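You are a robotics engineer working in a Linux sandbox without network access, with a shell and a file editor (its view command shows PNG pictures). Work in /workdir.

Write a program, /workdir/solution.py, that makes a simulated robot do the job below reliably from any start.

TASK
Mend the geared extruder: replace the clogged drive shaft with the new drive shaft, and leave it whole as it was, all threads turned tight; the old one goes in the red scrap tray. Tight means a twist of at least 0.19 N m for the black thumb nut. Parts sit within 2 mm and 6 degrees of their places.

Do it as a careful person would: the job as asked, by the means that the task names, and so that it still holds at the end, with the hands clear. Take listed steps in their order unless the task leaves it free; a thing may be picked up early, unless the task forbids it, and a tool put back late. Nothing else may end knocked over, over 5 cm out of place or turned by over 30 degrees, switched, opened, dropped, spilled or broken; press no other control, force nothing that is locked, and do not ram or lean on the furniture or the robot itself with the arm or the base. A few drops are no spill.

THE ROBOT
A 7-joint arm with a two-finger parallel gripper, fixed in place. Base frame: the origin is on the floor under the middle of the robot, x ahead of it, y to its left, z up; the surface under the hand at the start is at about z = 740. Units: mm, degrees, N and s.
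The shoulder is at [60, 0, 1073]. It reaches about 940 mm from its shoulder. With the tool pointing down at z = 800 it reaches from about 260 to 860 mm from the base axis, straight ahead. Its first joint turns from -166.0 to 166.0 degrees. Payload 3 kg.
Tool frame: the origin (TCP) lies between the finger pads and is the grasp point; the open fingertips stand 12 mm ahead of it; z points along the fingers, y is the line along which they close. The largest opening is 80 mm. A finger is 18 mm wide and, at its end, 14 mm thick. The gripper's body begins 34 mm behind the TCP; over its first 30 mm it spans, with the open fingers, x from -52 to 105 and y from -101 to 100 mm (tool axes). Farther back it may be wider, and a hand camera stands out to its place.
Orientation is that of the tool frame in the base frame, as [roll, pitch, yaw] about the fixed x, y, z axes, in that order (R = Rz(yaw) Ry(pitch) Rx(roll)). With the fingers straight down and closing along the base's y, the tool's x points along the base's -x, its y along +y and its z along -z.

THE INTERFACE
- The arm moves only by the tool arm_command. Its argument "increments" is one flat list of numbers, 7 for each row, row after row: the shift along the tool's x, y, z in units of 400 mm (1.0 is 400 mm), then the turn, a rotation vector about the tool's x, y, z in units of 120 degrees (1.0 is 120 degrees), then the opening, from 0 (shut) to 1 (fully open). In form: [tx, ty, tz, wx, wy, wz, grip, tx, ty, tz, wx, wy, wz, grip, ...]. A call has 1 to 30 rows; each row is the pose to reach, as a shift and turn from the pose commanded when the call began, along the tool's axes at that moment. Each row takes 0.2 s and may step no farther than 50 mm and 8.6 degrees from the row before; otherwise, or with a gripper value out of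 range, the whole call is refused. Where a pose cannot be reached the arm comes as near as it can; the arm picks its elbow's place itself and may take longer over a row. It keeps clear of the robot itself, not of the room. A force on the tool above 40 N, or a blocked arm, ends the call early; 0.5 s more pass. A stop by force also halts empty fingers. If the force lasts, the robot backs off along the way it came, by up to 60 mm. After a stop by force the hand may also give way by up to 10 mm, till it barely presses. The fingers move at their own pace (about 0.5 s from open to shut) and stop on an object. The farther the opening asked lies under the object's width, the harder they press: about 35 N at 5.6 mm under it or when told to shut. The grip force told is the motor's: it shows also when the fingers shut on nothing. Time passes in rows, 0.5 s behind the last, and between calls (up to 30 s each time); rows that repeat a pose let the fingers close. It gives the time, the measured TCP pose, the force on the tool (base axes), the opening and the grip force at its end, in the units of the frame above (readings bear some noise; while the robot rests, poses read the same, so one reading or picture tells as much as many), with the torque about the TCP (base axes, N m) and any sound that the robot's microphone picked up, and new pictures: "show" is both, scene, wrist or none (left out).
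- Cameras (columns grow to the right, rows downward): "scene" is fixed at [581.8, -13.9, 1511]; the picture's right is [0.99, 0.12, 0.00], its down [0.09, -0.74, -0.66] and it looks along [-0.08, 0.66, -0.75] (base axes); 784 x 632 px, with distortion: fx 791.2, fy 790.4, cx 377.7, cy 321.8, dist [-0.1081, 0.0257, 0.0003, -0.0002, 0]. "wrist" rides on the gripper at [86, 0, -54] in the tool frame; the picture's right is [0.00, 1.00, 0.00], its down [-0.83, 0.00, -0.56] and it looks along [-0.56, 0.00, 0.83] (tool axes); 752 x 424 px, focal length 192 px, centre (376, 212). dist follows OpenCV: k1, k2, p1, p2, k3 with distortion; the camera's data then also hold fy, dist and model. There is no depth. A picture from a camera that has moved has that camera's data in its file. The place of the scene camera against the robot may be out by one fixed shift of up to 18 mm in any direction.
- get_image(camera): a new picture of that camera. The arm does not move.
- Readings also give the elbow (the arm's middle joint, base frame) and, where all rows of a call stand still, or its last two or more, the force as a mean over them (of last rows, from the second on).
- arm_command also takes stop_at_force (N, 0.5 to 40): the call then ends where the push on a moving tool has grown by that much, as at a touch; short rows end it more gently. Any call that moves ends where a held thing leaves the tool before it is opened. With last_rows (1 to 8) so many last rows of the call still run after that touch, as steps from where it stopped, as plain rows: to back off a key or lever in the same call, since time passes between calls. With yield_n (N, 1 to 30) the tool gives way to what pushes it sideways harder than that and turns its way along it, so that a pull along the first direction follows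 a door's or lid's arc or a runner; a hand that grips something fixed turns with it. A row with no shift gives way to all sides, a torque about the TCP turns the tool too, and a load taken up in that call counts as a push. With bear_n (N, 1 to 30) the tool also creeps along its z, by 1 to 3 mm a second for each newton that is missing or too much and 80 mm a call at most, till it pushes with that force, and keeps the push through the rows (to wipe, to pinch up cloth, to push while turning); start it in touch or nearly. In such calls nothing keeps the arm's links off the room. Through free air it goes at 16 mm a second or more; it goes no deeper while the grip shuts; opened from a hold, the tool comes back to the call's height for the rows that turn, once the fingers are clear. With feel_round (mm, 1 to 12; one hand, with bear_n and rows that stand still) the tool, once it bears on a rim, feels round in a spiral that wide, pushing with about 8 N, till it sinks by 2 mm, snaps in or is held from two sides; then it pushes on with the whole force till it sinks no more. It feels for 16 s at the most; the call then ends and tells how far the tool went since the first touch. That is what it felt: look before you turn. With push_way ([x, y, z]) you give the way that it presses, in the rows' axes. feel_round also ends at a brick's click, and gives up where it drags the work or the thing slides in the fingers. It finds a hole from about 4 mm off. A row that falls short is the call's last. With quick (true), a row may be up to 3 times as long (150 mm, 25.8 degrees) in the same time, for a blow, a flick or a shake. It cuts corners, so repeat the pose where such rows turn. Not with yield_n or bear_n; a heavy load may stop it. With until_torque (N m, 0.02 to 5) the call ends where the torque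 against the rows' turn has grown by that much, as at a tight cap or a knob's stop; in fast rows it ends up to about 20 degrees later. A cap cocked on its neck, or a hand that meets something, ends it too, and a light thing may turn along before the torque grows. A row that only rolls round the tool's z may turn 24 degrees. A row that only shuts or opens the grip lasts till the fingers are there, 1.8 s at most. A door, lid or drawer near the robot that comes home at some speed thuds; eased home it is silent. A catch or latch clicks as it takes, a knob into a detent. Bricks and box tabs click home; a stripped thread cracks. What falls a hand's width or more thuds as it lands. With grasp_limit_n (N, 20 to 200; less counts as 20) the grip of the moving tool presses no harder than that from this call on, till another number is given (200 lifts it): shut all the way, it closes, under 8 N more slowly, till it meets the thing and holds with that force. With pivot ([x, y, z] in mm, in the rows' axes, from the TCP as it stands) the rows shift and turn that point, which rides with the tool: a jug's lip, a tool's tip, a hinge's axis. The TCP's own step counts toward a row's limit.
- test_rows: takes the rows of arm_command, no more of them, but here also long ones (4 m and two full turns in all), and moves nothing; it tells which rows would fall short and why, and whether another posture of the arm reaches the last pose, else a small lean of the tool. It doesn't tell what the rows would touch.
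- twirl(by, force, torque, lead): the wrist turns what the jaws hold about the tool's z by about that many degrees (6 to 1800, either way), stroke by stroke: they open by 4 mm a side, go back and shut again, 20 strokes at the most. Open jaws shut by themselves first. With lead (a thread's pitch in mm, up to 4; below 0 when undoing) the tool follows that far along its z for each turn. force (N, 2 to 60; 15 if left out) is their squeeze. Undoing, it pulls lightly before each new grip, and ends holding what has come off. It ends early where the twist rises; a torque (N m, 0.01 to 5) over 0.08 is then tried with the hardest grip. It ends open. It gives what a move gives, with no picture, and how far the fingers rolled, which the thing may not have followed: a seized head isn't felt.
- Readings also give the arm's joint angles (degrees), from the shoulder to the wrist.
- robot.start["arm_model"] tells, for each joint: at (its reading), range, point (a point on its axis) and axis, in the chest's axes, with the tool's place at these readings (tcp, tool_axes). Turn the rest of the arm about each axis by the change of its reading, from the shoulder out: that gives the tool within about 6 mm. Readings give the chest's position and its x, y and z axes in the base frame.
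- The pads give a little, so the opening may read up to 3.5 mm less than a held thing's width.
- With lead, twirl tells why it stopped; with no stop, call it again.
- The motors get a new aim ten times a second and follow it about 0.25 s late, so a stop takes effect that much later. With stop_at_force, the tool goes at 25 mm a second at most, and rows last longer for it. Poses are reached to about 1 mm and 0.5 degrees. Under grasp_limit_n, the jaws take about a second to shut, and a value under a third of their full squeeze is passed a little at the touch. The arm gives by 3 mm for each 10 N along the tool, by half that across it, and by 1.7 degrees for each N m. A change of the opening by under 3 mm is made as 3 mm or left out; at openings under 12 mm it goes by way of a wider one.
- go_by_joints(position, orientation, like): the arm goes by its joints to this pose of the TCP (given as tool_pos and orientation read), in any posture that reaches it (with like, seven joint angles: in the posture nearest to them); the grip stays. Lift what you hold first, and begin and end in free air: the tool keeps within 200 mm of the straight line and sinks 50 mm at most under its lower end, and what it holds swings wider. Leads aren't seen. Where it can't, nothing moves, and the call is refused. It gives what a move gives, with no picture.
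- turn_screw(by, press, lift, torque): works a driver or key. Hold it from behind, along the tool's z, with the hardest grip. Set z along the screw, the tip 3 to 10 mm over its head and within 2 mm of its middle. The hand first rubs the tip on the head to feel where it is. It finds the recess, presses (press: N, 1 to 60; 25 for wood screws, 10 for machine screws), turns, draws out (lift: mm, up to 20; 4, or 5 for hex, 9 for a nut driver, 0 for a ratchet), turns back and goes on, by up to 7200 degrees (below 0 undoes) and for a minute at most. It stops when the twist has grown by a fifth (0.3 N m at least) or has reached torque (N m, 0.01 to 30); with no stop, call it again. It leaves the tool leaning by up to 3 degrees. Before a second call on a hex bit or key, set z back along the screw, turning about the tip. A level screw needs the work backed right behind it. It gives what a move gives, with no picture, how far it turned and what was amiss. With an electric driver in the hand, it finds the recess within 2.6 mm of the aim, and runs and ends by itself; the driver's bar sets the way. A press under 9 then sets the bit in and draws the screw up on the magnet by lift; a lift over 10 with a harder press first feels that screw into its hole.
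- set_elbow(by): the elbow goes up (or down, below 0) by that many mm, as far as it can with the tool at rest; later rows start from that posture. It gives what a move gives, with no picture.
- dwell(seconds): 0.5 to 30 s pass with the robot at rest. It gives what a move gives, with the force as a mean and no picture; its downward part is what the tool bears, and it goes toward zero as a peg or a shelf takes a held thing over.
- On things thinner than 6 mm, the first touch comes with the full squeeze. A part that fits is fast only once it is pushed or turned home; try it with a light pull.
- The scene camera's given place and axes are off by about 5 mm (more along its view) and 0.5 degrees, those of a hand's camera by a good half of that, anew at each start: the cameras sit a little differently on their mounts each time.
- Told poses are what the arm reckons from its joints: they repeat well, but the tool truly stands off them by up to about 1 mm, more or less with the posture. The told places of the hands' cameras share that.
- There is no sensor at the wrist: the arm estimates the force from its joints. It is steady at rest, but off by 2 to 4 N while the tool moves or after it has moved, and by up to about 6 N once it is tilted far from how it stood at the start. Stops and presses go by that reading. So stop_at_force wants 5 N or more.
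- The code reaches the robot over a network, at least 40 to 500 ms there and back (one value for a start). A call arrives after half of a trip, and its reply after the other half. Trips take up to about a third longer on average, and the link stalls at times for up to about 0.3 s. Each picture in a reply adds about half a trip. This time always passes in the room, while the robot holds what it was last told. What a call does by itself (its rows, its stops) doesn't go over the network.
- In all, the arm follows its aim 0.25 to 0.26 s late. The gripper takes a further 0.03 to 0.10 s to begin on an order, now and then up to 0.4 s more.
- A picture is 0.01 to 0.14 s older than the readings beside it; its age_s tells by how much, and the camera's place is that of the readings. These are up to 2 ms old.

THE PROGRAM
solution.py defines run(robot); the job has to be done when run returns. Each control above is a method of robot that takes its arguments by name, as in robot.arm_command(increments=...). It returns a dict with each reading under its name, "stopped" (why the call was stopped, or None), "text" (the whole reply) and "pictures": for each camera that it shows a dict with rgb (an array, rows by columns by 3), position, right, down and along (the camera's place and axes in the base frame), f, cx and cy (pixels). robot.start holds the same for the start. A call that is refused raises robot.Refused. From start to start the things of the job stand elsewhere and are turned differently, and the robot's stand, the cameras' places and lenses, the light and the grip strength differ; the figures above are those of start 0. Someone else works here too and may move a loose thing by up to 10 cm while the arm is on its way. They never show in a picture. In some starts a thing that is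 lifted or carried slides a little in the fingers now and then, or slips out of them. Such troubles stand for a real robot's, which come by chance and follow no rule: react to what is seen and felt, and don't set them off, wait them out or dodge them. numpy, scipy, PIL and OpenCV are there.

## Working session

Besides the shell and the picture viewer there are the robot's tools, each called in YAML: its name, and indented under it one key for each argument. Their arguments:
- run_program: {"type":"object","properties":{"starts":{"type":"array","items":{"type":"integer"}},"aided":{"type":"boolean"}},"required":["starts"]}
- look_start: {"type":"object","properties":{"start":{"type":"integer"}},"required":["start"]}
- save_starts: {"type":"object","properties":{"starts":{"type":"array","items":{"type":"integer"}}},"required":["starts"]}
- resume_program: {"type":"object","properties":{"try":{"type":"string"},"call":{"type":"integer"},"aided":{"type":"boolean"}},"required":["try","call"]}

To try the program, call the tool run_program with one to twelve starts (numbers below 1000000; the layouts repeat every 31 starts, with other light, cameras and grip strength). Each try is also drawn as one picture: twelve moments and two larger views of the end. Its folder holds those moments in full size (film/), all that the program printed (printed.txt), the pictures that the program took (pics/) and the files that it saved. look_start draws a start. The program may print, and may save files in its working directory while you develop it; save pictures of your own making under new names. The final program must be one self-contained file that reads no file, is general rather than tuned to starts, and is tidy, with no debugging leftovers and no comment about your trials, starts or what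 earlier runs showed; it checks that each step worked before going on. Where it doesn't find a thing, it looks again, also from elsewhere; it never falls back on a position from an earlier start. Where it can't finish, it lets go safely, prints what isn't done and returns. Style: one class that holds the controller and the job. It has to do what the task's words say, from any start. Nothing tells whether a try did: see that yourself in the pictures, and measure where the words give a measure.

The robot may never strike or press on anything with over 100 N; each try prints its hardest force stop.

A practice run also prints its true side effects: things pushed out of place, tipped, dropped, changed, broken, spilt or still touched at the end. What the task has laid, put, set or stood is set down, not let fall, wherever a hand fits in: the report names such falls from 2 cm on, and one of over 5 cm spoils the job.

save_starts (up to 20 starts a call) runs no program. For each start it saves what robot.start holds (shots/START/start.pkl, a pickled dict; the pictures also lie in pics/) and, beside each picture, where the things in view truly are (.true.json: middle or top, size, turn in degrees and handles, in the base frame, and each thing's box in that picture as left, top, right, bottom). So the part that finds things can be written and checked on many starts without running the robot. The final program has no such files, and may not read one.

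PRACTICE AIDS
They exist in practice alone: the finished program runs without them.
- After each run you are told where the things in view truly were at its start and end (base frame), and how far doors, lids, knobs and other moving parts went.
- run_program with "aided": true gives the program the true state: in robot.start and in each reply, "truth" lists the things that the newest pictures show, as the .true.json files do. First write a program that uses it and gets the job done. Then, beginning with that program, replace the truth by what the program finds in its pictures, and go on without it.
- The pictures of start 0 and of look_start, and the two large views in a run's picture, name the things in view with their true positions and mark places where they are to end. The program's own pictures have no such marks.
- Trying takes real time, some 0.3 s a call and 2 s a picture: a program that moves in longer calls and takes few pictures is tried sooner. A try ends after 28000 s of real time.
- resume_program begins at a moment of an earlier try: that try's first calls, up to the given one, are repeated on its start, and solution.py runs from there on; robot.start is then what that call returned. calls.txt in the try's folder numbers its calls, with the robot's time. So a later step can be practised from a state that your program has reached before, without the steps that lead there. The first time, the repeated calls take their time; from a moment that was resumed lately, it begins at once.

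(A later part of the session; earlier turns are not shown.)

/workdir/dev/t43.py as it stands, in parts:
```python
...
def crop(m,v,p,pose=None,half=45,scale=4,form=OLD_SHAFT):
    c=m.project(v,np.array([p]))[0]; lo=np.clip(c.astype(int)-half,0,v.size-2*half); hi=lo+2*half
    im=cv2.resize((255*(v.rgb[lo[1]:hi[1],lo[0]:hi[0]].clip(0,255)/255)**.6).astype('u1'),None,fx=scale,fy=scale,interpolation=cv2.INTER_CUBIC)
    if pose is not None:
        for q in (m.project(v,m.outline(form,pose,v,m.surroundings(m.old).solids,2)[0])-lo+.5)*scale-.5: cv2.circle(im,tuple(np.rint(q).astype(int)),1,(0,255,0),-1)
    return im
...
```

run_program:
  starts: [2063,2066,2067,2069,2070,2072,2073,2075,2076,2051,2054,2059]

```text
start 2063: the program ran to its end; ended at 1171 s after 259 calls; force stops 0; side effects: none; picture: runs/076_start2063/film.png
truly, at the start (base frame, mm): idler bearing middle [437.0, 508.0, 775.0], turned -45.0 degrees; new drive shaft middle [475.0, 331.0, 775.0], turned 32.0 degrees; green bearing cover middle [453.0, 523.0, 791.0], turned -45.0 degrees; small white gear middle [481.0, 552.0, 807.0], turned 45.0 degrees; big white gear middle [453.0, 523.0, 808.0], turned -45.0 degrees; black thumb nut middle [409.0, 567.0, 803.0], turned -45.0 degrees; black thumb nut middle [496.0, 479.0, 803.0], turned -45.0 degrees; clogged drive shaft middle [453.0, 523.0, 790.0], turned -45.0 degrees; red scrap tray top [608.0, 389.0, 744.0], turned -45.0 degrees; brown pizza box inner wall middle [664.0, 198.0, 741.0], turned to 0.0 degrees (shut 90.0, open 0.0); brown pizza box right front ear middle [628.0, 85.0, 741.0], turned to -0.0 degrees (shut 90.0, open 0.0); red scrap tray middle [608.0, 389.0, 754.0], turned -45.0 degrees; brown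 pizza box wall top middle [684.0, 179.0, 741.0], turned to -0.0 degrees (shut 90.0, open 0.0); brown pizza box front wall middle [704.0, 159.0, 741.0], turned to -0.0 degrees (shut 90.0, open 0.0); brown pizza box right side middle [707.0, 5.0, 741.0], turned to 0.0 degrees (shut 90.0, open 0.0); brown pizza box left front ear middle [778.0, 235.0, 741.0], turned to -0.0 degrees (shut 90.0, open 0.0)
truly, at the end (base frame, mm): idler bearing middle [437.0, 508.0, 775.0], turned -45.0 degrees; new drive shaft middle [452.0, 523.0, 790.0], turned 17.0 degrees; green bearing cover middle [452.0, 524.0, 791.0], turned -45.0 degrees; small white gear middle [481.0, 552.0, 807.0], turned 42.0 degrees; big white gear middle [452.0, 523.0, 808.0], turned -43.0 degrees; black thumb nut middle [409.0, 567.0, 803.0], turned 156.0 degrees; black thumb nut middle [496.0, 479.0, 803.0], turned -111.0 degrees; clogged drive shaft middle [605.0, 385.0, 753.0], turned -45.0 degrees; red scrap tray top [608.0, 389.0, 744.0], turned -45.0 degrees; orange shaft holder middle [343.0, 654.0, 747.0], turned -45.0 degrees; red scrap tray middle [608.0, 389.0, 754.0], turned -45.0 degrees; leaflet middle [561.0, 770.0, 873.0], turned -43.0 degrees; narrow terminal block middle [222.0, 754.0, 754.0], turned -45.0 degrees; wide terminal block middle [198.0, 778.0, 754.0], turned -45.0 degrees; white thumb nut middle [276.0, 834.0, 747.0], turned -45.0 degrees; white plug holder middle [184.0, 792.0, 745.0], turned -45.0 degrees
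truly, parts that move: brown pizza box inner wall turns from 90 (shut) to 0 (open) degrees: 0 at the start, 0 to 0 on the way, 0 at the end; brown pizza box right front ear turns from 90 (shut) to 0 (open) degrees: -0 at the start, -0 to -0 on the way, -0 at the end; brown pizza box wall top turns from 90 (shut) to 0 (open) degrees: -0 at the start, -0 to -0 on the way, -0 at the end; brown pizza box front wall turns from 90 (shut) to 0 (open) degrees: -0 at the start, -0 to -0 on the way, -0 at the end; brown pizza box right side turns from 90 (shut) to 0 (open) degrees: 0 at the start, 0 to 0 on the way, 0 at the end; brown pizza box left front ear turns from 90 (shut) to 0 (open) degrees: -0 at the start, -0 to -0 on the way, -0 at the end
The extruder is mended.

start 2066: the program ran to its end; ended at 1103 s after 250 calls; force stops 0; side effects: none; picture: runs/076_start2066/film.png
truly, at the start (base frame, mm): idler bearing middle [50.0, 668.0, 775.0], turned 0.0 degrees; new drive shaft middle [6.0, 558.0, 775.0], turned 6.0 degrees; green bearing cover middle [50.0, 690.0, 791.0], turned 0.0 degrees; small white gear middle [50.0, 731.0, 807.0], turned 90.0 degrees; big white gear middle [50.0, 690.0, 808.0], turned 0.0 degrees; black thumb nut middle [-12.0, 690.0, 803.0], turned 0.0 degrees; black thumb nut middle [112.0, 690.0, 803.0], turned 0.0 degrees; clogged drive shaft middle [50.0, 690.0, 790.0], turned 0.0 degrees; red scrap tray top [255.0, 705.0, 744.0], turned 0.0 degrees; red scrap tray middle [255.0, 705.0, 754.0], turned 0.0 degrees; orange shaft holder middle [-120.0, 705.0, 747.0], turned 0.0 degrees; brown pizza box inner wall middle [430.0, 610.0, 741.0], turned to 0.0 degrees (shut 90.0, open 0.0)
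truly, at the end (base frame, mm): idler bearing middle [50.0, 668.0, 775.0], turned 0.0 degrees; new drive shaft middle [50.0, 690.0, 790.0], turned 0.0 degrees; green bearing cover middle [50.0, 691.0, 791.0], turned 0.0 degrees; small white gear middle [50.0, 731.0, 807.0], turned 90.0 degrees; big white gear middle [50.0, 691.0, 808.0], turned 1.0 degrees; black thumb nut middle [-12.0, 690.0, 803.0], turned 117.0 degrees; black thumb nut middle [112.0, 690.0, 803.0], turned 171.0 degrees; clogged drive shaft middle [254.0, 697.0, 753.0], turned -2.0 degrees; red scrap tray top [255.0, 705.0, 744.0], turned 0.0 degrees; orange shaft holder middle [-120.0, 705.0, 747.0], turned 0.0 degrees; leaflet middle [56.0, 949.0, 873.0], turned 0.0 degrees; red scrap tray middle [255.0, 705.0, 754.0], turned 0.0 degrees; narrow terminal block middle [-276.0, 690.0, 754.0], turned 0.0 degrees; wide terminal block middle [-310.0, 690.0, 754.0], turned 0.0 degrees; white thumb nut middle [-295.0, 785.0, 747.0], turned 0.0 degrees; white plug holder middle [-330.0, 690.0, 745.0], turned 0.0 degrees
truly, parts that move: brown pizza box inner wall turns from 90 (shut) to 0 (open) degrees: 0 at the start, 0 to 0 on the way, 0 at the end; brown pizza box wall top turns from 90 (shut) to 0 (open) degrees: -0 at the start, -0 to -0 on the way, -0 at the end; brown pizza box right front ear turns from 90 (shut) to 0 (open) degrees: -0 at the start, -0 to -0 on the way, -0 at the end; brown pizza box left front ear turns from 90 (shut) to 0 (open) degrees: -0 at the start, -0 to -0 on the way, -0 at the end; brown pizza box front wall turns from 90 (shut) to 0 (open) degrees: -0 at the start, -0 to -0 on the way, -0 at the end
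The extruder is mended.

start 2067: the program ran to its end; ended at 1223 s after 268 calls; force stops 0; side effects: none; picture: runs/076_start2067/film.png
truly, at the start (base frame, mm): idler bearing middle [0.0, 718.0, 775.0], turned 0.0 degrees; new drive shaft middle [-43.0, 607.0, 775.0], turned 71.0 degrees; green bearing cover middle [0.0, 740.0, 791.0], turned 0.0 degrees; small white gear middle [0.0, 781.0, 807.0], turned 90.0 degrees; big white gear middle [0.0, 740.0, 808.0], turned 0.0 degrees; black thumb nut middle [-62.0, 740.0, 803.0], turned 0.0 degrees; black thumb nut middle [62.0, 740.0, 803.0], turned 0.0 degrees; clogged drive shaft middle [0.0, 740.0, 790.0], turned 0.0 degrees; red scrap tray top [205.0, 755.0, 744.0], turned 0.0 degrees
truly, at the end (base frame, mm): idler bearing middle [0.0, 718.0, 775.0], turned 0.0 degrees; new drive shaft middle [0.0, 740.0, 790.0], turned 60.0 degrees; green bearing cover middle [0.0, 740.0, 791.0], turned 0.0 degrees; small white gear middle [0.0, 781.0, 807.0], turned 90.0 degrees; big white gear middle [0.0, 740.0, 808.0], turned 0.0 degrees; black thumb nut middle [-62.0, 740.0, 803.0], turned 139.0 degrees; black thumb nut middle [62.0, 740.0, 803.0], turned 169.0 degrees; clogged drive shaft middle [207.0, 744.0, 753.0], turned 0.0 degrees; red scrap tray top [205.0, 755.0, 744.0], turned 0.0 degrees; orange shaft holder middle [-170.0, 755.0, 747.0], turned 0.0 degrees; leaflet middle [-2.0, 999.0, 873.0], turned -18.0 degrees; red scrap tray middle [205.0, 755.0, 754.0], turned 0.0 degrees; narrow terminal block middle [-326.0, 740.0, 754.0], turned 0.0 degrees; wide terminal block middle [-360.0, 740.0, 754.0], turned 0.0 degrees; white thumb nut middle [-345.0, 835.0, 747.0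], turned 0.0 degrees; white plug holder middle [-380.0, 740.0, 745.0], turned 0.0 degrees
truly, parts that move: brown pizza box inner wall turns from 90 (shut) to 0 (open) degrees: 0 at the start, 0 to 0 on the way, 0 at the end; brown pizza box wall top turns from 90 (shut) to 0 (open) degrees: -0 at the start, -0 to -0 on the way, -0 at the end; brown pizza box left front ear turns from 90 (shut) to 0 (open) degrees: -0 at the start, -0 to -0 on the way, -0 at the end; brown pizza box front wall turns from 90 (shut) to 0 (open) degrees: -0 at the start, -0 to -0 on the way, -0 at the end; brown pizza box right front ear turns from 90 (shut) to 0 (open) degrees: -0 at the start, -0 to -0 on the way, -0 at the end; brown pizza box left side turns from 90 (shut) to 0 (open) degrees: 0 at the start, 0 to 0 on the way, 0 at the end
Mishap: the right thumb nut slipped out of the fingers.
The extruder is mended.

start 2069: the program ran to its end; ended at 1103 s after 253 calls; force stops 0; side effects: none; picture: runs/076_start2069/film.png
truly, at the start (base frame, mm): idler bearing middle [543.0, 543.0, 775.0], turned -45.0 degrees; new drive shaft middle [661.0, 583.0, 775.0], turned 133.0 degrees; green bearing cover middle [559.0, 559.0, 791.0], turned -45.0 degrees; small white gear middle [587.0, 587.0, 807.0], turned 45.0 degrees; big white gear middle [559.0, 559.0, 808.0], turned -45.0 degrees; black thumb nut middle [515.0, 602.0, 803.0], turned -45.0 degrees; black thumb nut middle [602.0, 515.0, 803.0], turned -45.0 degrees; clogged drive shaft middle [559.0, 559.0, 790.0], turned -45.0 degrees; red scrap tray top [714.0, 424.0, 744.0], turned -45.0 degrees; orange shaft holder middle [449.0, 689.0, 747.0], turned -45.0 degrees
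truly, at the end (base frame, mm): idler bearing middle [543.0, 543.0, 775.0], turned -45.0 degrees; new drive shaft middle [558.0, 559.0, 790.0], turned 134.0 degrees; green bearing cover middle [559.0, 559.0, 791.0], turned -45.0 degrees; small white gear middle [587.0, 587.0, 807.0], turned 45.0 degrees; big white gear middle [558.0, 559.0, 808.0], turned -46.0 degrees; black thumb nut middle [515.0, 602.0, 803.0], turned 97.0 degrees; black thumb nut middle [602.0, 515.0, 803.0], turned 82.0 degrees; clogged drive shaft middle [707.0, 417.0, 753.0], turned -45.0 degrees; red scrap tray top [715.0, 425.0, 744.0], turned -45.0 degrees; orange shaft holder middle [449.0, 689.0, 747.0], turned -45.0 degrees; leaflet middle [658.0, 784.0, 873.0], turned -44.0 degrees; red scrap tray middle [715.0, 425.0, 754.0], turned -45.0 degrees; narrow terminal block middle [328.0, 789.0, 754.0], turned -45.0 degrees; wide terminal block middle [304.0, 813.0, 754.0], turned -45.0 degrees; white thumb nut middle [382.0, 870.0, 747.0], turned -45.0 degrees; white plug holder middle [290.0, 827.0, 745.0], turned -45.0 degrees
truly, parts that move: brown pizza box inner wall turns from 90 (shut) to 0 (open) degrees: 0 at the start, 0 to 0 on the way, 0 at the end; brown pizza box wall top turns from 90 (shut) to 0 (open) degrees: -0 at the start, -0 to -0 on the way, -0 at the end; brown pizza box left front ear turns from 90 (shut) to 0 (open) degrees: -0 at the start, -0 to -0 on the way, -0 at the end; brown pizza box front wall turns from 90 (shut) to 0 (open) degrees: -0 at the start, -0 to -0 on the way, -0 at the end; brown pizza box left side turns from 90 (shut) to 0 (open) degrees: 0 at the start, 0 to 0 on the way, 0 at the end; brown pizza box right front ear turns from 90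 (shut) to 0 (open) degrees: -0 at the start, -0 to -0 on the way, -0 at the end
The extruder is mended.

start 2070: the program ran to its end; ended at 1259 s after 268 calls; force stops 0; side effects: none; picture: runs/076_start2070/film.png
truly, at the start (base frame, mm): idler bearing middle [50.0, 618.0, 775.0], turned 0.0 degrees; new drive shaft middle [179.0, 507.0, 775.0], turned -100.0 degrees; green bearing cover middle [50.0, 640.0, 791.0], turned 0.0 degrees; small white gear middle [50.0, 681.0, 807.0], turned 90.0 degrees; big white gear middle [50.0, 640.0, 808.0], turned 0.0 degrees; black thumb nut middle [-12.0, 640.0, 803.0], turned 0.0 degrees; black thumb nut middle [112.0, 640.0, 803.0], turned 0.0 degrees; clogged drive shaft middle [50.0, 640.0, 790.0], turned 0.0 degrees; red scrap tray top [255.0, 655.0, 744.0], turned 0.0 degrees; red scrap tray middle [255.0, 655.0, 754.0], turned 0.0 degrees
truly, at the end (base frame, mm): idler bearing middle [50.0, 618.0, 775.0], turned 0.0 degrees; new drive shaft middle [50.0, 640.0, 790.0], turned -120.0 degrees; green bearing cover middle [50.0, 641.0, 791.0], turned 0.0 degrees; small white gear middle [50.0, 681.0, 807.0], turned 90.0 degrees; big white gear middle [50.0, 641.0, 808.0], turned 0.0 degrees; black thumb nut middle [-12.0, 640.0, 803.0], turned 141.0 degrees; black thumb nut middle [112.0, 640.0, 803.0], turned 142.0 degrees; clogged drive shaft middle [256.0, 645.0, 753.0], turned 0.0 degrees; red scrap tray top [255.0, 655.0, 744.0], turned 0.0 degrees; orange shaft holder middle [-120.0, 655.0, 747.0], turned 0.0 degrees; red scrap tray middle [255.0, 655.0, 754.0], turned 0.0 degrees; leaflet middle [-31.0, 945.0, 873.0], turned -7.0 degrees; narrow terminal block middle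 [-276.0, 640.0, 754.0], turned 0.0 degrees; wide terminal block middle [-310.0, 640.0, 754.0], turned 0.0 degrees; white thumb nut middle [-295.0, 735.0, 747.0], turned 0.0 degrees; white plug holder middle [-330.0, 640.0, 745.0], turned 0.0 degrees
truly, parts that move: brown pizza box inner wall turns from 90 (shut) to 0 (open) degrees: 0 at the start, 0 to 0 on the way, 0 at the end; brown pizza box wall top turns from 90 (shut) to 0 (open) degrees: -0 at the start, -0 to -0 on the way, -0 at the end; brown pizza box right front ear turns from 90 (shut) to 0 (open) degrees: -0 at the start, -0 to -0 on the way, -0 at the end; brown pizza box left front ear turns from 90 (shut) to 0 (open) degrees: -0 at the start, -0 to -0 on the way, -0 at the end; brown pizza box front wall turns from 90 (shut) to 0 (open) degrees: -0 at the start, -0 to -0 on the way, -0 at the end
The extruder is mended.

start 2072: the program ran to its end; ended at 1165 s after 261 calls; force stops 0; side effects: none; picture: runs/076_start2072/film.png
truly, at the start (base frame, mm): idler bearing middle [0.0, 718.0, 775.0], turned 0.0 degrees; new drive shaft middle [121.0, 674.0, 775.0], turned -22.0 degrees; green bearing cover middle [0.0, 740.0, 791.0], turned 0.0 degrees; small white gear middle [0.0, 781.0, 807.0], turned 90.0 degrees; big white gear middle [0.0, 740.0, 808.0], turned 0.0 degrees; black thumb nut middle [-62.0, 740.0, 803.0], turned 0.0 degrees; black thumb nut middle [62.0, 740.0, 803.0], turned 0.0 degrees; clogged drive shaft middle [0.0, 740.0, 790.0], turned 0.0 degrees; red scrap tray top [205.0, 755.0, 744.0], turned 0.0 degrees; orange shaft holder middle [-170.0, 755.0, 747.0], turned 0.0 degrees; narrow terminal block middle [-326.0, 740.0, 754.0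], turned 0.0 degrees
truly, at the end (base frame, mm): idler bearing middle [0.0, 718.0, 775.0], turned 0.0 degrees; new drive shaft middle [0.0, 740.0, 790.0], turned -2.0 degrees; green bearing cover middle [0.0, 740.0, 791.0], turned 0.0 degrees; small white gear middle [0.0, 781.0, 807.0], turned 90.0 degrees; big white gear middle [0.0, 740.0, 808.0], turned 0.0 degrees; black thumb nut middle [-62.0, 740.0, 803.0], turned -158.0 degrees; black thumb nut middle [62.0, 740.0, 803.0], turned 141.0 degrees; clogged drive shaft middle [205.0, 756.0, 753.0], turned 0.0 degrees; red scrap tray top [205.0, 755.0, 744.0], turned 0.0 degrees; orange shaft holder middle [-170.0, 755.0, 747.0], turned 0.0 degrees; red scrap tray middle [205.0, 755.0, 754.0], turned 0.0 degrees; leaflet middle [7.0, 1011.0, 873.0], turned 5.0 degrees; narrow terminal block middle [-326.0, 740.0, 754.0], turned 0.0 degrees; wide terminal block middle [-360.0, 740.0, 754.0], turned 0.0 degrees; white thumb nut middle [-345.0, 835.0, 747.0], turned 0.0 degrees; white plug holder middle [-380.0, 740.0, 745.0], turned 0.0 degrees
truly, parts that move: brown pizza box inner wall turns from 90 (shut) to 0 (open) degrees: 0 at the start, 0 to 0 on the way, 0 at the end; brown pizza box wall top turns from 90 (shut) to 0 (open) degrees: -0 at the start, -0 to -0 on the way, -0 at the end; brown pizza box left front ear turns from 90 (shut) to 0 (open) degrees: -0 at the start, -0 to -0 on the way, -0 at the end; brown pizza box front wall turns from 90 (shut) to 0 (open) degrees: -0 at the start, -0 to -0 on the way, -0 at the end; brown pizza box right front ear turns from 90 (shut) to 0 (open) degrees: -0 at the start, -0 to -0 on the way, -0 at the end; brown pizza box left side turns from 90 (shut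) to 0 (open) degrees: 0 at the start, 0 to 0 on the way, 0 at the end
Mishap: the left thumb nut slipped out of the fingers.
Mishap: the bearing cover slipped out of the fingers.
The extruder is mended.

start 2073: the program ran to its end; ended at 1271 s after 275 calls; force stops 0; side effects: none; picture: runs/076_start2073/film.png
truly, at the start (base frame, mm): idler bearing middle [578.0, 366.0, 775.0], turned -45.0 degrees; new drive shaft middle [423.0, 366.0, 775.0], turned -34.0 degrees; green bearing cover middle [594.0, 382.0, 791.0], turned -45.0 degrees; small white gear middle [623.0, 411.0, 807.0], turned 45.0 degrees; big white gear middle [594.0, 382.0, 808.0], turned -45.0 degrees; black thumb nut middle [550.0, 426.0, 803.0], turned -45.0 degrees; black thumb nut middle [638.0, 338.0, 803.0], turned -45.0 degrees; clogged drive shaft middle [594.0, 382.0, 790.0], turned -45.0 degrees; red scrap tray top [750.0, 247.0, 744.0], turned -45.0 degrees; narrow terminal block middle [363.0, 612.0, 754.0], turned -45.0 degrees; wide terminal block middle [339.0, 636.0, 754.0], turned -45.0 degrees
truly, at the end (base frame, mm): idler bearing middle [578.0, 366.0, 775.0], turned -45.0 degrees; new drive shaft middle [594.0, 382.0, 790.0], turned -49.0 degrees; green bearing cover middle [594.0, 382.0, 791.0], turned -45.0 degrees; small white gear middle [623.0, 411.0, 807.0], turned 45.0 degrees; big white gear middle [594.0, 382.0, 808.0], turned -46.0 degrees; black thumb nut middle [550.0, 426.0, 803.0], turned 100.0 degrees; black thumb nut middle [638.0, 338.0, 803.0], turned 122.0 degrees; clogged drive shaft middle [743.0, 242.0, 753.0], turned -45.0 degrees; red scrap tray top [750.0, 248.0, 744.0], turned -45.0 degrees; orange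 shaft holder middle [484.0, 513.0, 747.0], turned -45.0 degrees; red scrap tray middle [750.0, 248.0, 754.0], turned -45.0 degrees; leaflet middle [769.0, 586.0, 873.0], turned -59.0 degrees; narrow terminal block middle [363.0, 612.0, 754.0], turned -45.0 degrees; wide terminal block middle [339.0, 636.0, 754.0], turned -45.0 degrees; white thumb nut middle [417.0, 693.0, 747.0], turned -45.0 degrees; white plug holder middle [325.0, 651.0, 745.0], turned -45.0 degrees
truly, parts that move: brown pizza box inner wall turns from 90 (shut) to 0 (open) degrees: 0 at the start, 0 to 0 on the way, 0 at the end; brown pizza box wall top turns from 90 (shut) to 0 (open) degrees: -0 at the start, -0 to -0 on the way, -0 at the end; brown pizza box right front ear turns from 90 (shut) to 0 (open) degrees: -0 at the start, -0 to -0 on the way, -0 at the end; brown pizza box left front ear turns from 90 (shut) to 0 (open) degrees: -0 at the start, -0 to -0 on the way, -0 at the end; brown pizza box front wall turns from 90 (shut) to 0 (open) degrees: -0 at the start, -0 to -0 on the way, -0 at the end
Mishap: the new drive shaft slipped out of the fingers.
The extruder is mended.

start 2075: the program ran to its end; ended at 1175 s after 265 calls; force stops 0; side effects: none; picture: runs/076_start2075/film.png
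truly, at the start (base frame, mm): idler bearing middle [578.0, 366.0, 775.0], turned -45.0 degrees; new drive shaft middle [593.0, 524.0, 775.0], turned 145.0 degrees; green bearing cover middle [594.0, 382.0, 791.0], turned -45.0 degrees; small white gear middle [623.0, 411.0, 807.0], turned 45.0 degrees; big white gear middle [594.0, 382.0, 808.0], turned -45.0 degrees; black thumb nut middle [550.0, 426.0, 803.0], turned -45.0 degrees; black thumb nut middle [638.0, 338.0, 803.0], turned -45.0 degrees; clogged drive shaft middle [594.0, 382.0, 790.0], turned -45.0 degrees; red scrap tray top [750.0, 247.0, 744.0], turned -45.0 degrees; orange shaft holder middle [484.0, 513.0, 747.0], turned -45.0 degrees; narrow terminal block middle [363.0, 612.0, 754.0], turned -45.0 degrees; wide terminal block middle [339.0, 636.0, 754.0], turned -45.0 degrees
truly, at the end (base frame, mm): idler bearing middle [578.0, 366.0, 775.0], turned -45.0 degrees; new drive shaft middle [594.0, 382.0, 790.0], turned 134.0 degrees; green bearing cover middle [595.0, 382.0, 791.0], turned -45.0 degrees; small white gear middle [623.0, 411.0, 807.0], turned 46.0 degrees; big white gear middle [594.0, 382.0, 808.0], turned -46.0 degrees; black thumb nut middle [550.0, 426.0, 803.0], turned 97.0 degrees; black thumb nut middle [638.0, 338.0, 803.0], turned 130.0 degrees; clogged drive shaft middle [744.0, 241.0, 753.0], turned -45.0 degrees; red scrap tray top [750.0, 248.0, 744.0], turned -45.0 degrees; orange shaft holder middle [484.0, 513.0, 747.0], turned -45.0 degrees; leaflet middle [784.0, 534.0, 873.0], turned -40.0 degrees; red scrap tray middle [750.0, 248.0, 754.0], turned -45.0 degrees; narrow terminal block middle [363.0, 612.0, 754.0], turned -45.0 degrees; wide terminal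 block middle [339.0, 636.0, 754.0], turned -45.0 degrees; white thumb nut middle [417.0, 693.0, 747.0], turned -45.0 degrees; white plug holder middle [325.0, 651.0, 745.0], turned -45.0 degrees
truly, parts that move: brown pizza box inner wall turns from 90 (shut) to 0 (open) degrees: 0 at the start, 0 to 0 on the way, 0 at the end; brown pizza box wall top turns from 90 (shut) to 0 (open) degrees: -0 at the start, -0 to -0 on the way, -0 at the end; brown pizza box left front ear turns from 90 (shut) to 0 (open) degrees: -0 at the start, -0 to -0 on the way, -0 at the end; brown pizza box front wall turns from 90 (shut) to 0 (open) degrees: -0 at the start, -0 to -0 on the way, -0 at the end; brown pizza box right front ear turns from 90 (shut) to 0 (open) degrees: -0 at the start, -0 to -0 on the way, -0 at the end
Mishap: the big gear slipped out of the fingers.
The extruder is mended.

start 2076: the program ran to its end; ended at 1145 s after 251 calls; force stops 0; side effects: none; picture: runs/076_start2076/film.png
truly, at the start (base frame, mm): idler bearing middle [472.0, 472.0, 775.0], turned -45.0 degrees; new drive shaft middle [576.0, 546.0, 775.0], turned 3.0 degrees; green bearing cover middle [488.0, 488.0, 791.0], turned -45.0 degrees; small white gear middle [517.0, 517.0, 807.0], turned 45.0 degrees; big white gear middle [488.0, 488.0, 808.0], turned -45.0 degrees; black thumb nut middle [444.0, 532.0, 803.0], turned -45.0 degrees; black thumb nut middle [532.0, 444.0, 803.0], turned -45.0 degrees; clogged drive shaft middle [488.0, 488.0, 790.0], turned -45.0 degrees; red scrap tray top [404.0, 426.0, 744.0], turned 61.0 degrees; brown pizza box right front ear middle [663.0, 50.0, 741.0], turned to -0.0 degrees (shut 90.0, open 0.0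); brown pizza box inner wall middle [700.0, 163.0, 741.0], turned to 0.0 degrees (shut 90.0, open 0.0); brown pizza box wall top middle [719.0, 143.0, 741.0], turned to -0.0 degrees (shut 90.0, open 0.0); brown pizza box right side middle [743.0, -30.0, 741.0], turned to 0.0 degrees (shut 90.0, open 0.0); brown pizza box front wall middle [739.0, 124.0, 741.0], turned to -0.0 degrees (shut 90.0, open 0.0); brown pizza box middle [818.0, 45.0, 741.0], turned -135.0 degrees
truly, at the end (base frame, mm): idler bearing middle [472.0, 472.0, 775.0], turned -45.0 degrees; new drive shaft middle [488.0, 488.0, 790.0], turned 15.0 degrees; green bearing cover middle [488.0, 488.0, 791.0], turned -45.0 degrees; small white gear middle [517.0, 517.0, 807.0], turned 45.0 degrees; big white gear middle [488.0, 488.0, 808.0], turned -45.0 degrees; black thumb nut middle [444.0, 532.0, 803.0], turned 96.0 degrees; black thumb nut middle [532.0, 444.0, 803.0], turned 126.0 degrees; clogged drive shaft middle [404.0, 425.0, 753.0], turned 61.0 degrees; red scrap tray top [405.0, 426.0, 744.0], turned 61.0 degrees; red scrap tray middle [405.0, 426.0, 754.0], turned 61.0 degrees; orange shaft holder middle [378.0, 619.0, 747.0], turned -45.0 degrees; leaflet middle [697.0, 686.0, 873.0], turned -46.0 degrees; narrow terminal block middle [257.0, 718.0, 754.0], turned -45.0 degrees; wide terminal block middle [233.0, 742.0, 754.0], turned -45.0 degrees; white thumb nut middle [311.0, 799.0, 747.0], turned -45.0 degrees; white plug holder middle [219.0, 757.0, 745.0], turned -45.0 degrees
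truly, parts that move: brown pizza box right front ear turns from 90 (shut) to 0 (open) degrees: -0 at the start, -0 to -0 on the way, -0 at the end; brown pizza box inner wall turns from 90 (shut) to 0 (open) degrees: 0 at the start, 0 to 0 on the way, 0 at the end; brown pizza box wall top turns from 90 (shut) to 0 (open) degrees: -0 at the start, -0 to -0 on the way, -0 at the end; brown pizza box right side turns from 90 (shut) to 0 (open) degrees: 0 at the start, 0 to 0 on the way, 0 at the end; brown pizza box front wall turns from 90 (shut) to 0 (open) degrees: -0 at the start, -0 to -0 on the way, -0 at the end; brown pizza box left front ear turns from 90 (shut) to 0 (open) degrees: -0 at the start, -0 to -0 on the way, -0 at the end
The extruder is mended.

start 2051: the program ran to its end; ended at 1083 s after 250 calls; force stops 0; side effects: none; picture: runs/076_start2051/film.png
truly, at the start (base frame, mm): idler bearing middle [50.0, 668.0, 775.0], turned 0.0 degrees; new drive shaft middle [174.0, 739.0, 775.0], turned 55.0 degrees; green bearing cover middle [50.0, 690.0, 791.0], turned 0.0 degrees; small white gear middle [50.0, 731.0, 807.0], turned 90.0 degrees; big white gear middle [50.0, 690.0, 808.0], turned 0.0 degrees; black thumb nut middle [-12.0, 690.0, 803.0], turned 0.0 degrees; black thumb nut middle [112.0, 690.0, 803.0], turned 0.0 degrees; clogged drive shaft middle [50.0, 690.0, 790.0], turned 0.0 degrees; red scrap tray top [255.0, 705.0, 744.0], turned 0.0 degrees; red scrap tray middle [255.0, 705.0, 754.0], turned 0.0 degrees; orange shaft holder middle [-120.0, 705.0, 747.0], turned 0.0 degrees
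truly, at the end (base frame, mm): idler bearing middle [50.0, 668.0, 775.0], turned 0.0 degrees; new drive shaft middle [50.0, 690.0, 790.0], turned 60.0 degrees; green bearing cover middle [50.0, 691.0, 791.0], turned 0.0 degrees; small white gear middle [50.0, 731.0, 807.0], turned 90.0 degrees; big white gear middle [50.0, 691.0, 808.0], turned 0.0 degrees; black thumb nut middle [-12.0, 690.0, 803.0], turned 114.0 degrees; black thumb nut middle [112.0, 690.0, 803.0], turned 170.0 degrees; clogged drive shaft middle [256.0, 694.0, 753.0], turned 0.0 degrees; red scrap tray top [255.0, 705.0, 744.0], turned 0.0 degrees; orange shaft holder middle [-120.0, 705.0, 747.0], turned 0.0 degrees; red scrap tray middle [255.0, 705.0, 754.0], turned 0.0 degrees; leaflet middle [98.0, 957.0, 873.0], turned -2.0 degrees; narrow terminal block middle [-276.0, 690.0, 754.0], turned 0.0 degrees; wide terminal block middle [-310.0, 690.0, 754.0], turned 0.0 degrees; white thumb nut middle [-295.0, 785.0, 747.0], turned 0.0 degrees; white plug holder middle [-330.0, 690.0, 745.0], turned 0.0 degrees
truly, parts that move: brown pizza box inner wall turns from 90 (shut) to 0 (open) degrees: 0 at the start, 0 to 0 on the way, 0 at the end; brown pizza box wall top turns from 90 (shut) to 0 (open) degrees: -0 at the start, -0 to -0 on the way, -0 at the end; brown pizza box left front ear turns from 90 (shut) to 0 (open) degrees: -0 at the start, -0 to -0 on the way, -0 at the end; brown pizza box front wall turns from 90 (shut) to 0 (open) degrees: -0 at the start, -0 to -0 on the way, -0 at the end; brown pizza box right front ear turns from 90 (shut) to 0 (open) degrees: -0 at the start, -0 to -0 on the way, -0 at the end
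The extruder is mended.

start 2054: the program ran to its end; ended at 1192 s after 274 calls; force stops 1, the hardest at 40 N; side effects: none; picture: runs/076_start2054/film.png
truly, at the start (base frame, mm): idler bearing middle [100.0, 668.0, 775.0], turned 0.0 degrees; new drive shaft middle [177.0, 781.0, 775.0], turned -68.0 degrees; green bearing cover middle [100.0, 690.0, 791.0], turned 0.0 degrees; small white gear middle [100.0, 731.0, 807.0], turned 90.0 degrees; big white gear middle [100.0, 690.0, 808.0], turned 0.0 degrees; black thumb nut middle [38.0, 690.0, 803.0], turned 0.0 degrees; black thumb nut middle [162.0, 690.0, 803.0], turned 0.0 degrees; clogged drive shaft middle [100.0, 690.0, 790.0], turned 0.0 degrees; red scrap tray top [305.0, 705.0, 744.0], turned 0.0 degrees; narrow terminal block middle [-226.0, 690.0, 754.0], turned 0.0 degrees; wide terminal block middle [-260.0, 690.0, 754.0], turned 0.0 degrees; orange shaft holder middle [-70.0, 705.0, 747.0], turned 0.0 degrees; blue fuse middle [-298.0, 690.0, 753.0], turned 0.0 degrees; white plug holder middle [-280.0, 690.0, 745.0], turned 0.0 degrees
truly, at the end (base frame, mm): idler bearing middle [100.0, 668.0, 775.0], turned 0.0 degrees; new drive shaft middle [100.0, 690.0, 790.0], turned -61.0 degrees; green bearing cover middle [100.0, 690.0, 791.0], turned 0.0 degrees; small white gear middle [100.0, 731.0, 807.0], turned 90.0 degrees; big white gear middle [100.0, 690.0, 808.0], turned 0.0 degrees; black thumb nut middle [38.0, 690.0, 803.0], turned 140.0 degrees; black thumb nut middle [162.0, 690.0, 803.0], turned -129.0 degrees; clogged drive shaft middle [304.0, 697.0, 753.0], turned -1.0 degrees; red scrap tray top [305.0, 705.0, 744.0], turned 0.0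 degrees; orange shaft holder middle [-70.0, 705.0, 747.0], turned 0.0 degrees; leaflet middle [139.0, 949.0, 873.0], turned 9.0 degrees; red scrap tray middle [305.0, 705.0, 754.0], turned 0.0 degrees; narrow terminal block middle [-226.0, 690.0, 754.0], turned 0.0 degrees; wide terminal block middle [-260.0, 690.0, 754.0], turned 0.0 degrees; white thumb nut middle [-245.0, 785.0, 747.0], turned 0.0 degrees; white plug holder middle [-280.0, 690.0, 745.0], turned 0.0 degrees
truly, parts that move: brown pizza box inner wall turns from 90 (shut) to 0 (open) degrees: 0 at the start, 0 to 0 on the way, 0 at the end; brown pizza box wall top turns from 90 (shut) to 0 (open) degrees: -0 at the start, -0 to -0 on the way, -0 at the end; brown pizza box left front ear turns from 90 (shut) to 0 (open) degrees: -0 at the start, -0 to -0 on the way, -0 at the end; brown pizza box front wall turns from 90 (shut) to 0 (open) degrees: -0 at the start, -0 to -0 on the way, -0 at the end; brown pizza box right front ear turns from 90 (shut) to 0 (open) degrees: -0 at the start, -0 to -0 on the way, -0 at the end
Mishap: the right thumb nut slipped out of the fingers.
Mishap: the fingers didn't close on the bearing cover.
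Mishap: the right thumb nut isn't where it was last seen.
The extruder is mended.

start 2059: the program ran to its end; ended at 1081 s after 251 calls; force stops 0; side effects: none; picture: runs/076_start2059/film.png
truly, at the start (base frame, mm): idler bearing middle [50.0, 618.0, 775.0], turned 0.0 degrees; new drive shaft middle [56.0, 803.0, 775.0], turned 23.0 degrees; green bearing cover middle [50.0, 640.0, 791.0], turned 0.0 degrees; small white gear middle [50.0, 681.0, 807.0], turned 90.0 degrees; big white gear middle [50.0, 640.0, 808.0], turned 0.0 degrees; black thumb nut middle [-12.0, 640.0, 803.0], turned 0.0 degrees; black thumb nut middle [112.0, 640.0, 803.0], turned 0.0 degrees; clogged drive shaft middle [50.0, 640.0, 790.0], turned 0.0 degrees; red scrap tray top [255.0, 655.0, 744.0], turned 0.0 degrees; orange shaft holder middle [-120.0, 655.0, 747.0], turned 0.0 degrees
truly, at the end (base frame, mm): idler bearing middle [50.0, 618.0, 775.0], turned 0.0 degrees; new drive shaft middle [50.0, 640.0, 790.0], turned -1.0 degrees; green bearing cover middle [51.0, 640.0, 791.0], turned 0.0 degrees; small white gear middle [50.0, 681.0, 807.0], turned 90.0 degrees; big white gear middle [50.0, 640.0, 808.0], turned 0.0 degrees; black thumb nut middle [-12.0, 640.0, 803.0], turned 111.0 degrees; black thumb nut middle [112.0, 640.0, 803.0], turned 171.0 degrees; clogged drive shaft middle [254.0, 645.0, 753.0], turned 0.0 degrees; red scrap tray top [255.0, 655.0, 744.0], turned 0.0 degrees; orange shaft holder middle [-120.0, 655.0, 747.0], turned 0.0 degrees; red scrap tray middle [255.0, 655.0, 754.0], turned 0.0 degrees; leaflet middle [19.0, 945.0, 873.0], turned -4.0 degrees; narrow terminal block middle [-276.0, 640.0, 754.0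], turned 0.0 degrees; wide terminal block middle [-310.0, 640.0, 754.0], turned 0.0 degrees; white thumb nut middle [-295.0, 735.0, 747.0], turned 0.0 degrees; white plug holder middle [-330.0, 640.0, 745.0], turned 0.0 degrees
truly, parts that move: brown pizza box inner wall turns from 90 (shut) to 0 (open) degrees: 0 at the start, 0 to 0 on the way, 0 at the end; brown pizza box wall top turns from 90 (shut) to 0 (open) degrees: -0 at the start, -0 to -0 on the way, -0 at the end; brown pizza box left front ear turns from 90 (shut) to 0 (open) degrees: -0 at the start, -0 to -0 on the way, -0 at the end; brown pizza box front wall turns from 90 (shut) to 0 (open) degrees: -0 at the start, -0 to -0 on the way, -0 at the end; brown pizza box left side turns from 90 (shut) to 0 (open) degrees: 0 at the start, 0 to 0 on the way, 0 at the end
The extruder is mended.
```

```bash
cd /workdir; ls runs/076_start2054 runs/076_start2054/film; cat runs/076_start2054/printed.txt; head -c 1500 runs/076_start2054/calls.txt; echo; grep -n -i "twirl\|until_torque" runs/076_start2054/calls.txt | cut -c1-260 | tail -30
```

```text
runs/076_start2054:
calls.txt
film
film.png
pics
printed.txt
solution.py

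runs/076_start2054/film:
00_0s.png
01_24s.png
02_54s.png
03_78s.png
04_224s.png
05_286s.png
06_453s.png
07_538s.png
08_635s.png
09_838s.png
10_1001s.png
11_1192s.png
Mishap: the right thumb nut slipped out of the fingers.
Mishap: the fingers didn't close on the bearing cover.
Mishap: the right thumb nut isn't where it was last seen.
The extruder is mended.
1 12.1 s go_by_joints
2 13.5 s arm_command
3 13.8 s get_image
4 17.7 s arm_command
5 18.0 s get_image
6 23.7 s arm_command
7 24.9 s arm_command
8 25.3 s get_image
9 28.9 s arm_command
10 29.3 s get_image
11 31.1 s arm_command
12 34.6 s arm_command
13 35.8 s arm_command
14 54.4 s arm_command
15 55.6 s arm_command
16 55.9 s get_image
17 57.6 s arm_command
18 61.2 s arm_command
19 62.9 s arm_command
20 64.8 s arm_command
21 67.7 s arm_command
22 69.3 s arm_command
23 69.7 s get_image
24 71.5 s arm_command
25 72.7 s arm_command
26 75.2 s arm_command
27 76.9 s arm_command
28 78.1 s arm_command
29 79.7 s arm_command
30 81.9 s arm_command
31 82.2 s get_image
32 83.9 s arm_command
33 87.5 s arm_command
34 151.5 s twirl
35 223.6 s twirl
36 254.1 s twirl
37 255.5 s arm_command
38 257.3 s arm_command
39 262.1 s arm_command
40 263.3 s arm_command
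41 264.8 s arm_command
42 265.1 s get_image
43 270.2 s arm_command
44 270.6 s get_image
45 273.9 s arm_command
46 274.2 s get_image
47 278.8 s arm_command
48 280.1 s arm_command
49 280.4 s get_image
50 282.1 s arm_command
51 285.6 s arm_command
52 349.9 s twirl
53 422.9 s twirl
54 453.4 s twirl
55 454.8 s arm_command
56 456.6 s arm_command
57 462.1 s arm_command
58 464.6 s arm_command
59 466.0 s arm_command
60 466.3 s get_image
61 468.2 s arm_command
62 469.4 s arm_command
63 471.9 s arm_command
64 473.3 s arm_command
65 474.6 s arm_command
66 476.4 s arm_command
67 480.2 s arm_command
68 480.6 s get_image
69 482.2 s arm_command
70 485.9 s arm_c
34:34 151.5 s twirl
35:35 223.6 s twirl
36:36 254.1 s twirl
52:52 349.9 s twirl
53:53 422.9 s twirl
54:54 453.4 s twirl
173:173 732.4 s twirl
175:175 785.2 s twirl
177:177 837.6 s twirl
179:179 853.3 s twirl
229:229 1000.9 s twirl
231:231 1052.1 s twirl
233:233 1103.7 s twirl
235:235 1117.7 s twirl
```

View /workdir/runs/076_start2054/film.png

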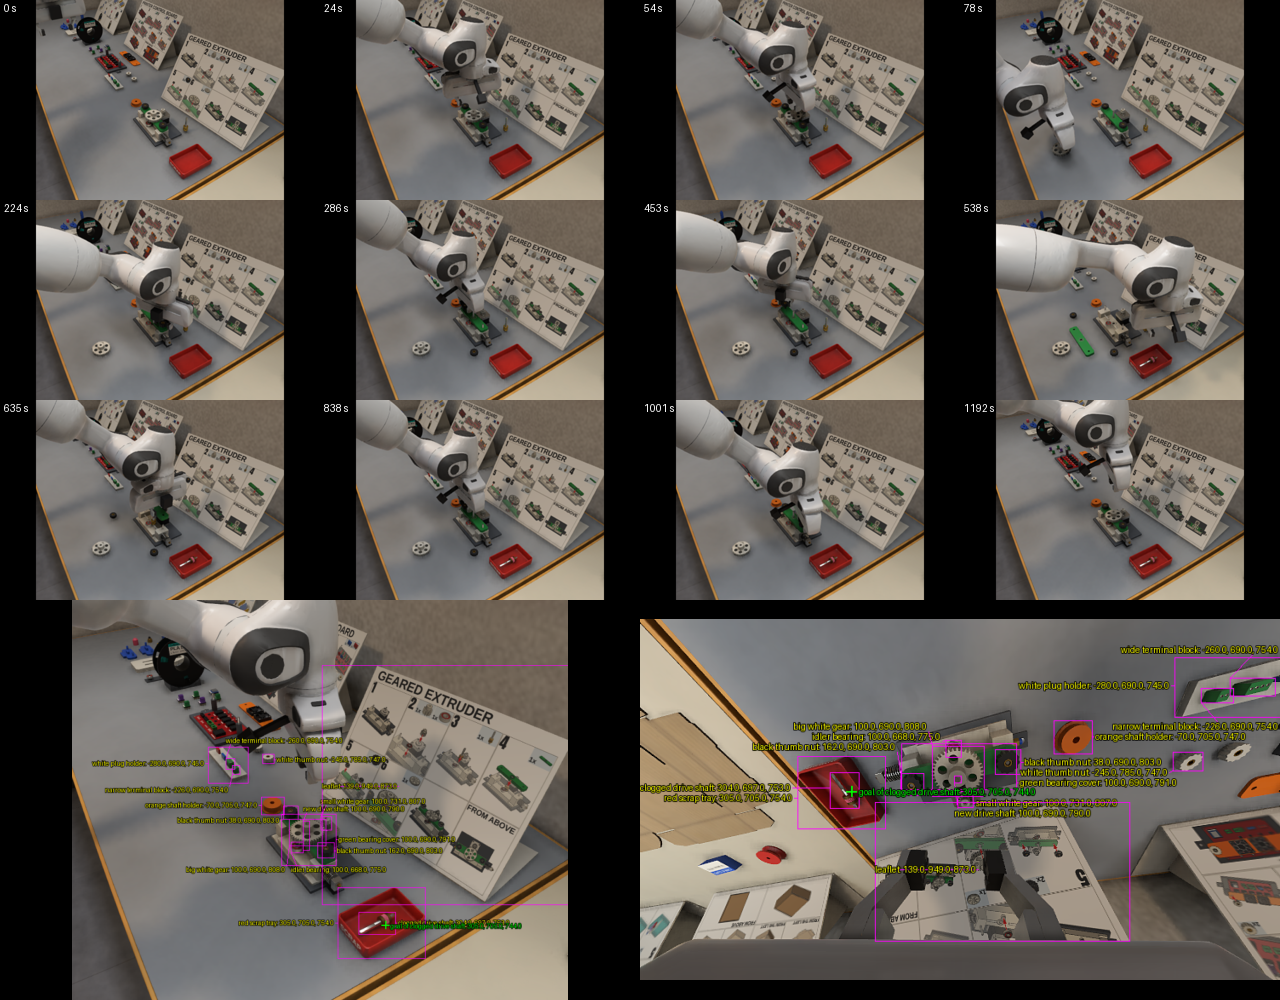

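```bash
cd /workdir; python3 - <<'E'
from PIL import Image, ImageDraw
import glob
st=[2063,2066,2067,2069,2070,2072,2073,2075,2076,2051,2054,2059]
W,H=500,290
im=Image.new('RGB',(W*3,H*4))
for i,s in enumerate(st):
    f=sorted(glob.glob(f'runs/076_start{s}/pics/*wrist.png'))[-1]
    p=Image.open(f).convert('RGB').crop((130,0,630,290))
    ImageDraw.Draw(p).text((5,5),str(s),fill=(255,255,0))
    im.paste(p,((i%3)*W,(i//3)*H))
im.save('/tmp/ends_076.png')
W,H=392,316
im=Image.new('RGB',(W*4,H*3))
for i,s in enumerate(st):
    f=sorted(glob.glob(f'runs/076_start{s}/film/11_*.png'))[-1]
    p=Image.open(f).convert('RGB').resize((W,H))
    ImageDraw.Draw(p).text((5,5),str(s),fill=(255,255,0))
    im.paste(p,((i%4)*W,(i//4)*H))
im.save('/tmp/scenes_076.png')
E
cat dev/hook.py | head -60; cat dev/lq
```

```text
# ---- development only
import pickle, time, traceback, sys, re
class Rec:
    def __init__(s, robot):
        s.r = robot; s.start = robot.start; s.Refused = robot.Refused; s.n = 0; s.truth = {}; s.t = 0
        s.log = open('log.txt', 'w'); s.f = open('rec.pkl', 'wb'); pickle.dump(('start', {}, robot.start), s.f); s.see(robot.start)
    def see(s, o):
        s.t = o.get('time_s', s.t)
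        if o.get('truth'): s.truth = o['truth']
    def say(s, *a): print(f'{s.n} t{s.t:.0f}', *a, file=s.log, flush=True)
    def __getattr__(s, name):
        def call(**kw):
            s.n += 1
            try: o = getattr(s.r, name)(**kw)
            except s.Refused as e:
                pickle.dump((name, kw, str(e)), s.f); s.say(name, 'REFUSED', str(e)[:200]); raise
            pickle.dump((name, kw, o), s.f); s.f.flush(); s.see(o)
            if name == 'test_rows': s.say(name, o['text'][:300])
            elif name != 'get_image':
                m = s.m; p = np.array(o['tool_pos']); p = apply(inv(m.frame), p) if m.frame is not None else p
                s.say('  ', sys._getframe(3).f_code.co_name + '>' + sys._getframe(2).f_code.co_name, name[:5], p.round(1), 'q7', o['joint angles'][6], 'F', o['contact_force'], 'op', o['opening'],
                      re.sub('stopped in (row \\d+): the force on the tool changed.*', r'TOUCH', o['stopped'] or '')[:60], [l[-70:] for l in o['text'].split('\n') if l.startswith(('out of', 'fingers rolled', 'sound', 'heard', 'felt'))] or '')
            return o
        return call
def _wrap():
    C = ExtruderMender
    def rel(s, T): 
        L = inv(s.frame) @ T; return f'{L[:3,3].round(1)} yaw {bearing(L[:2,0]):.1f} lean {lean(L):.1f}'
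    def true(s, th):
        key = {'big': 'big white', 'lef': 'thumb nut', 'rig': 'thumb nut', 'bea': 'cover', 'clo': 'clogged', 'new': 'new drive', 'scr': 'tray'}[th.name[:3]]
        h = {'big': 12.5, 'lef': 7.5, 'rig': 7.5, 'bea': 5, 'clo': 34.5, 'new': 34.5, 'scr': 27}[th.name[:3]]
        c = [t for t in s.robot.truth if key in t['name']]
        if not c or th.pose is None: return ''
        me = apply(th.pose, [0, 0, h]); t = min(c, key=lambda t: norm(me - t.get('centre', t.get('top'))))
        return f"err {((me - t.get('centre', t.get('top'))) @ s.frame[:3,:3]).round(1)} true yaw {wrap(t['yaw'] - bearing(s.frame[:2,0])):.0f} tilt {t.get('tilt')}"
    fit, adopt, grip, carry, meas = C.fit, C.best_fit, C.check_grip, C.attempt, C.take_stock
    def fit2(s, *a, **k):
        r = fit(s, *a, **k); s.sc.append(round(float(r[0]), 2)); return r
    def adopt2(s, th, *a):
        s.sc = []; r = adopt(s, th, *a)
        s.robot.say(sys._getframe(1).f_code.co_name.upper(), th.name, s.sc, *((rel(s, r[1]), true(s, SimpleNamespace(name=th.name, pose=r[1]))) if r[1] is not None else ())); return r
    def grip2(s):
        s.sc = []; g = s.grip; grip(s); d = inv(s.grip) @ g
        s.robot.say('GRIP', s.held.name, s.sc, 'moved', d[:3, 3].round(1), rotvec(d).round(1), true(s, s.held))
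    def carry2(s, d, p):
        s.robot.say('STEP', d.__name__, p.name); pickle.dump((s.robot.n, p.name, s.frame, s.grip, s.width, s.held and s.held.name, [(t.pose, t.lost, t.home) for t in s.things]), open('state.pkl', 'ab')); return carry(s, d, p)
    def meas2(s):
        meas(s); s.robot.say('FRAME', s.frame[:3, 3].round(2), round(bearing(s.frame[:2, 0]), 2), s.mount.round(2), 'CARD', rel(s, s.card.pose) if s.card.pose is not None else None)
    C.fit, C.best_fit, C.check_grip, C.attempt, C.take_stock, C.sc = fit2, adopt2, grip2, carry2, meas2, []
_wrap()
def run(robot):
    np.set_printoptions(suppress=True)
    r = Rec(robot)
    import builtins
    globals()['print'] = lambda *a, **k: ('EXPERIMENT' in globals() and str(a[0]).startswith('Mishap') or builtins.print(*a, **k), k or r.say('SAY', *a))
    if 'arm_model' not in r.start: r.start = {**r.start, 'arm_model': {'point': [[60.3, 0, 0]]}}
    r.m = ExtruderMender(r)
    try: EXPERIMENT(r.m, r) if 'EXPERIMENT' in globals() else r.m.run()
#!/usr/bin/env python3
# lq run [first call] [lines] : very short log
import sys,re
a=sys.argv; first=int(a[2]) if len(a)>2 else 0; n=int(a[3]) if len(a)>3 else 99; out=[]
for l in open(f'/workdir/runs/{a[1]}/log.txt'):
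    k=re.match(r'(\d+) t\d+ +(.*)',l)
    if not k or int(k[1])<first: continue
    t=k[2]
    if re.match(r'STEP|test_rows every|SPOT clog.*xxx|release>',t) or (t.startswith('move>') and not re.search('stopped|TOUCH|reach',t)): continue
    t=re.sub(r'\[(\d\.\d+, )*\d\.\d+\]',lambda k:str(max(eval(k[0]))),t,count=1) if t[0].isupper() else t
    t=re.sub(r' arm_c| q7 \S+| F \[.*?\]|clogged drive |Mishap: | true yaw \S+| yaw \S+','',t); t=re.sub(r' +',' ',t).replace('lower>follow','low').replace('pick>set_jaws','shut')
    out.append(k[1]+' '+t[:105])
print('\n'.join(out[:n]))
```

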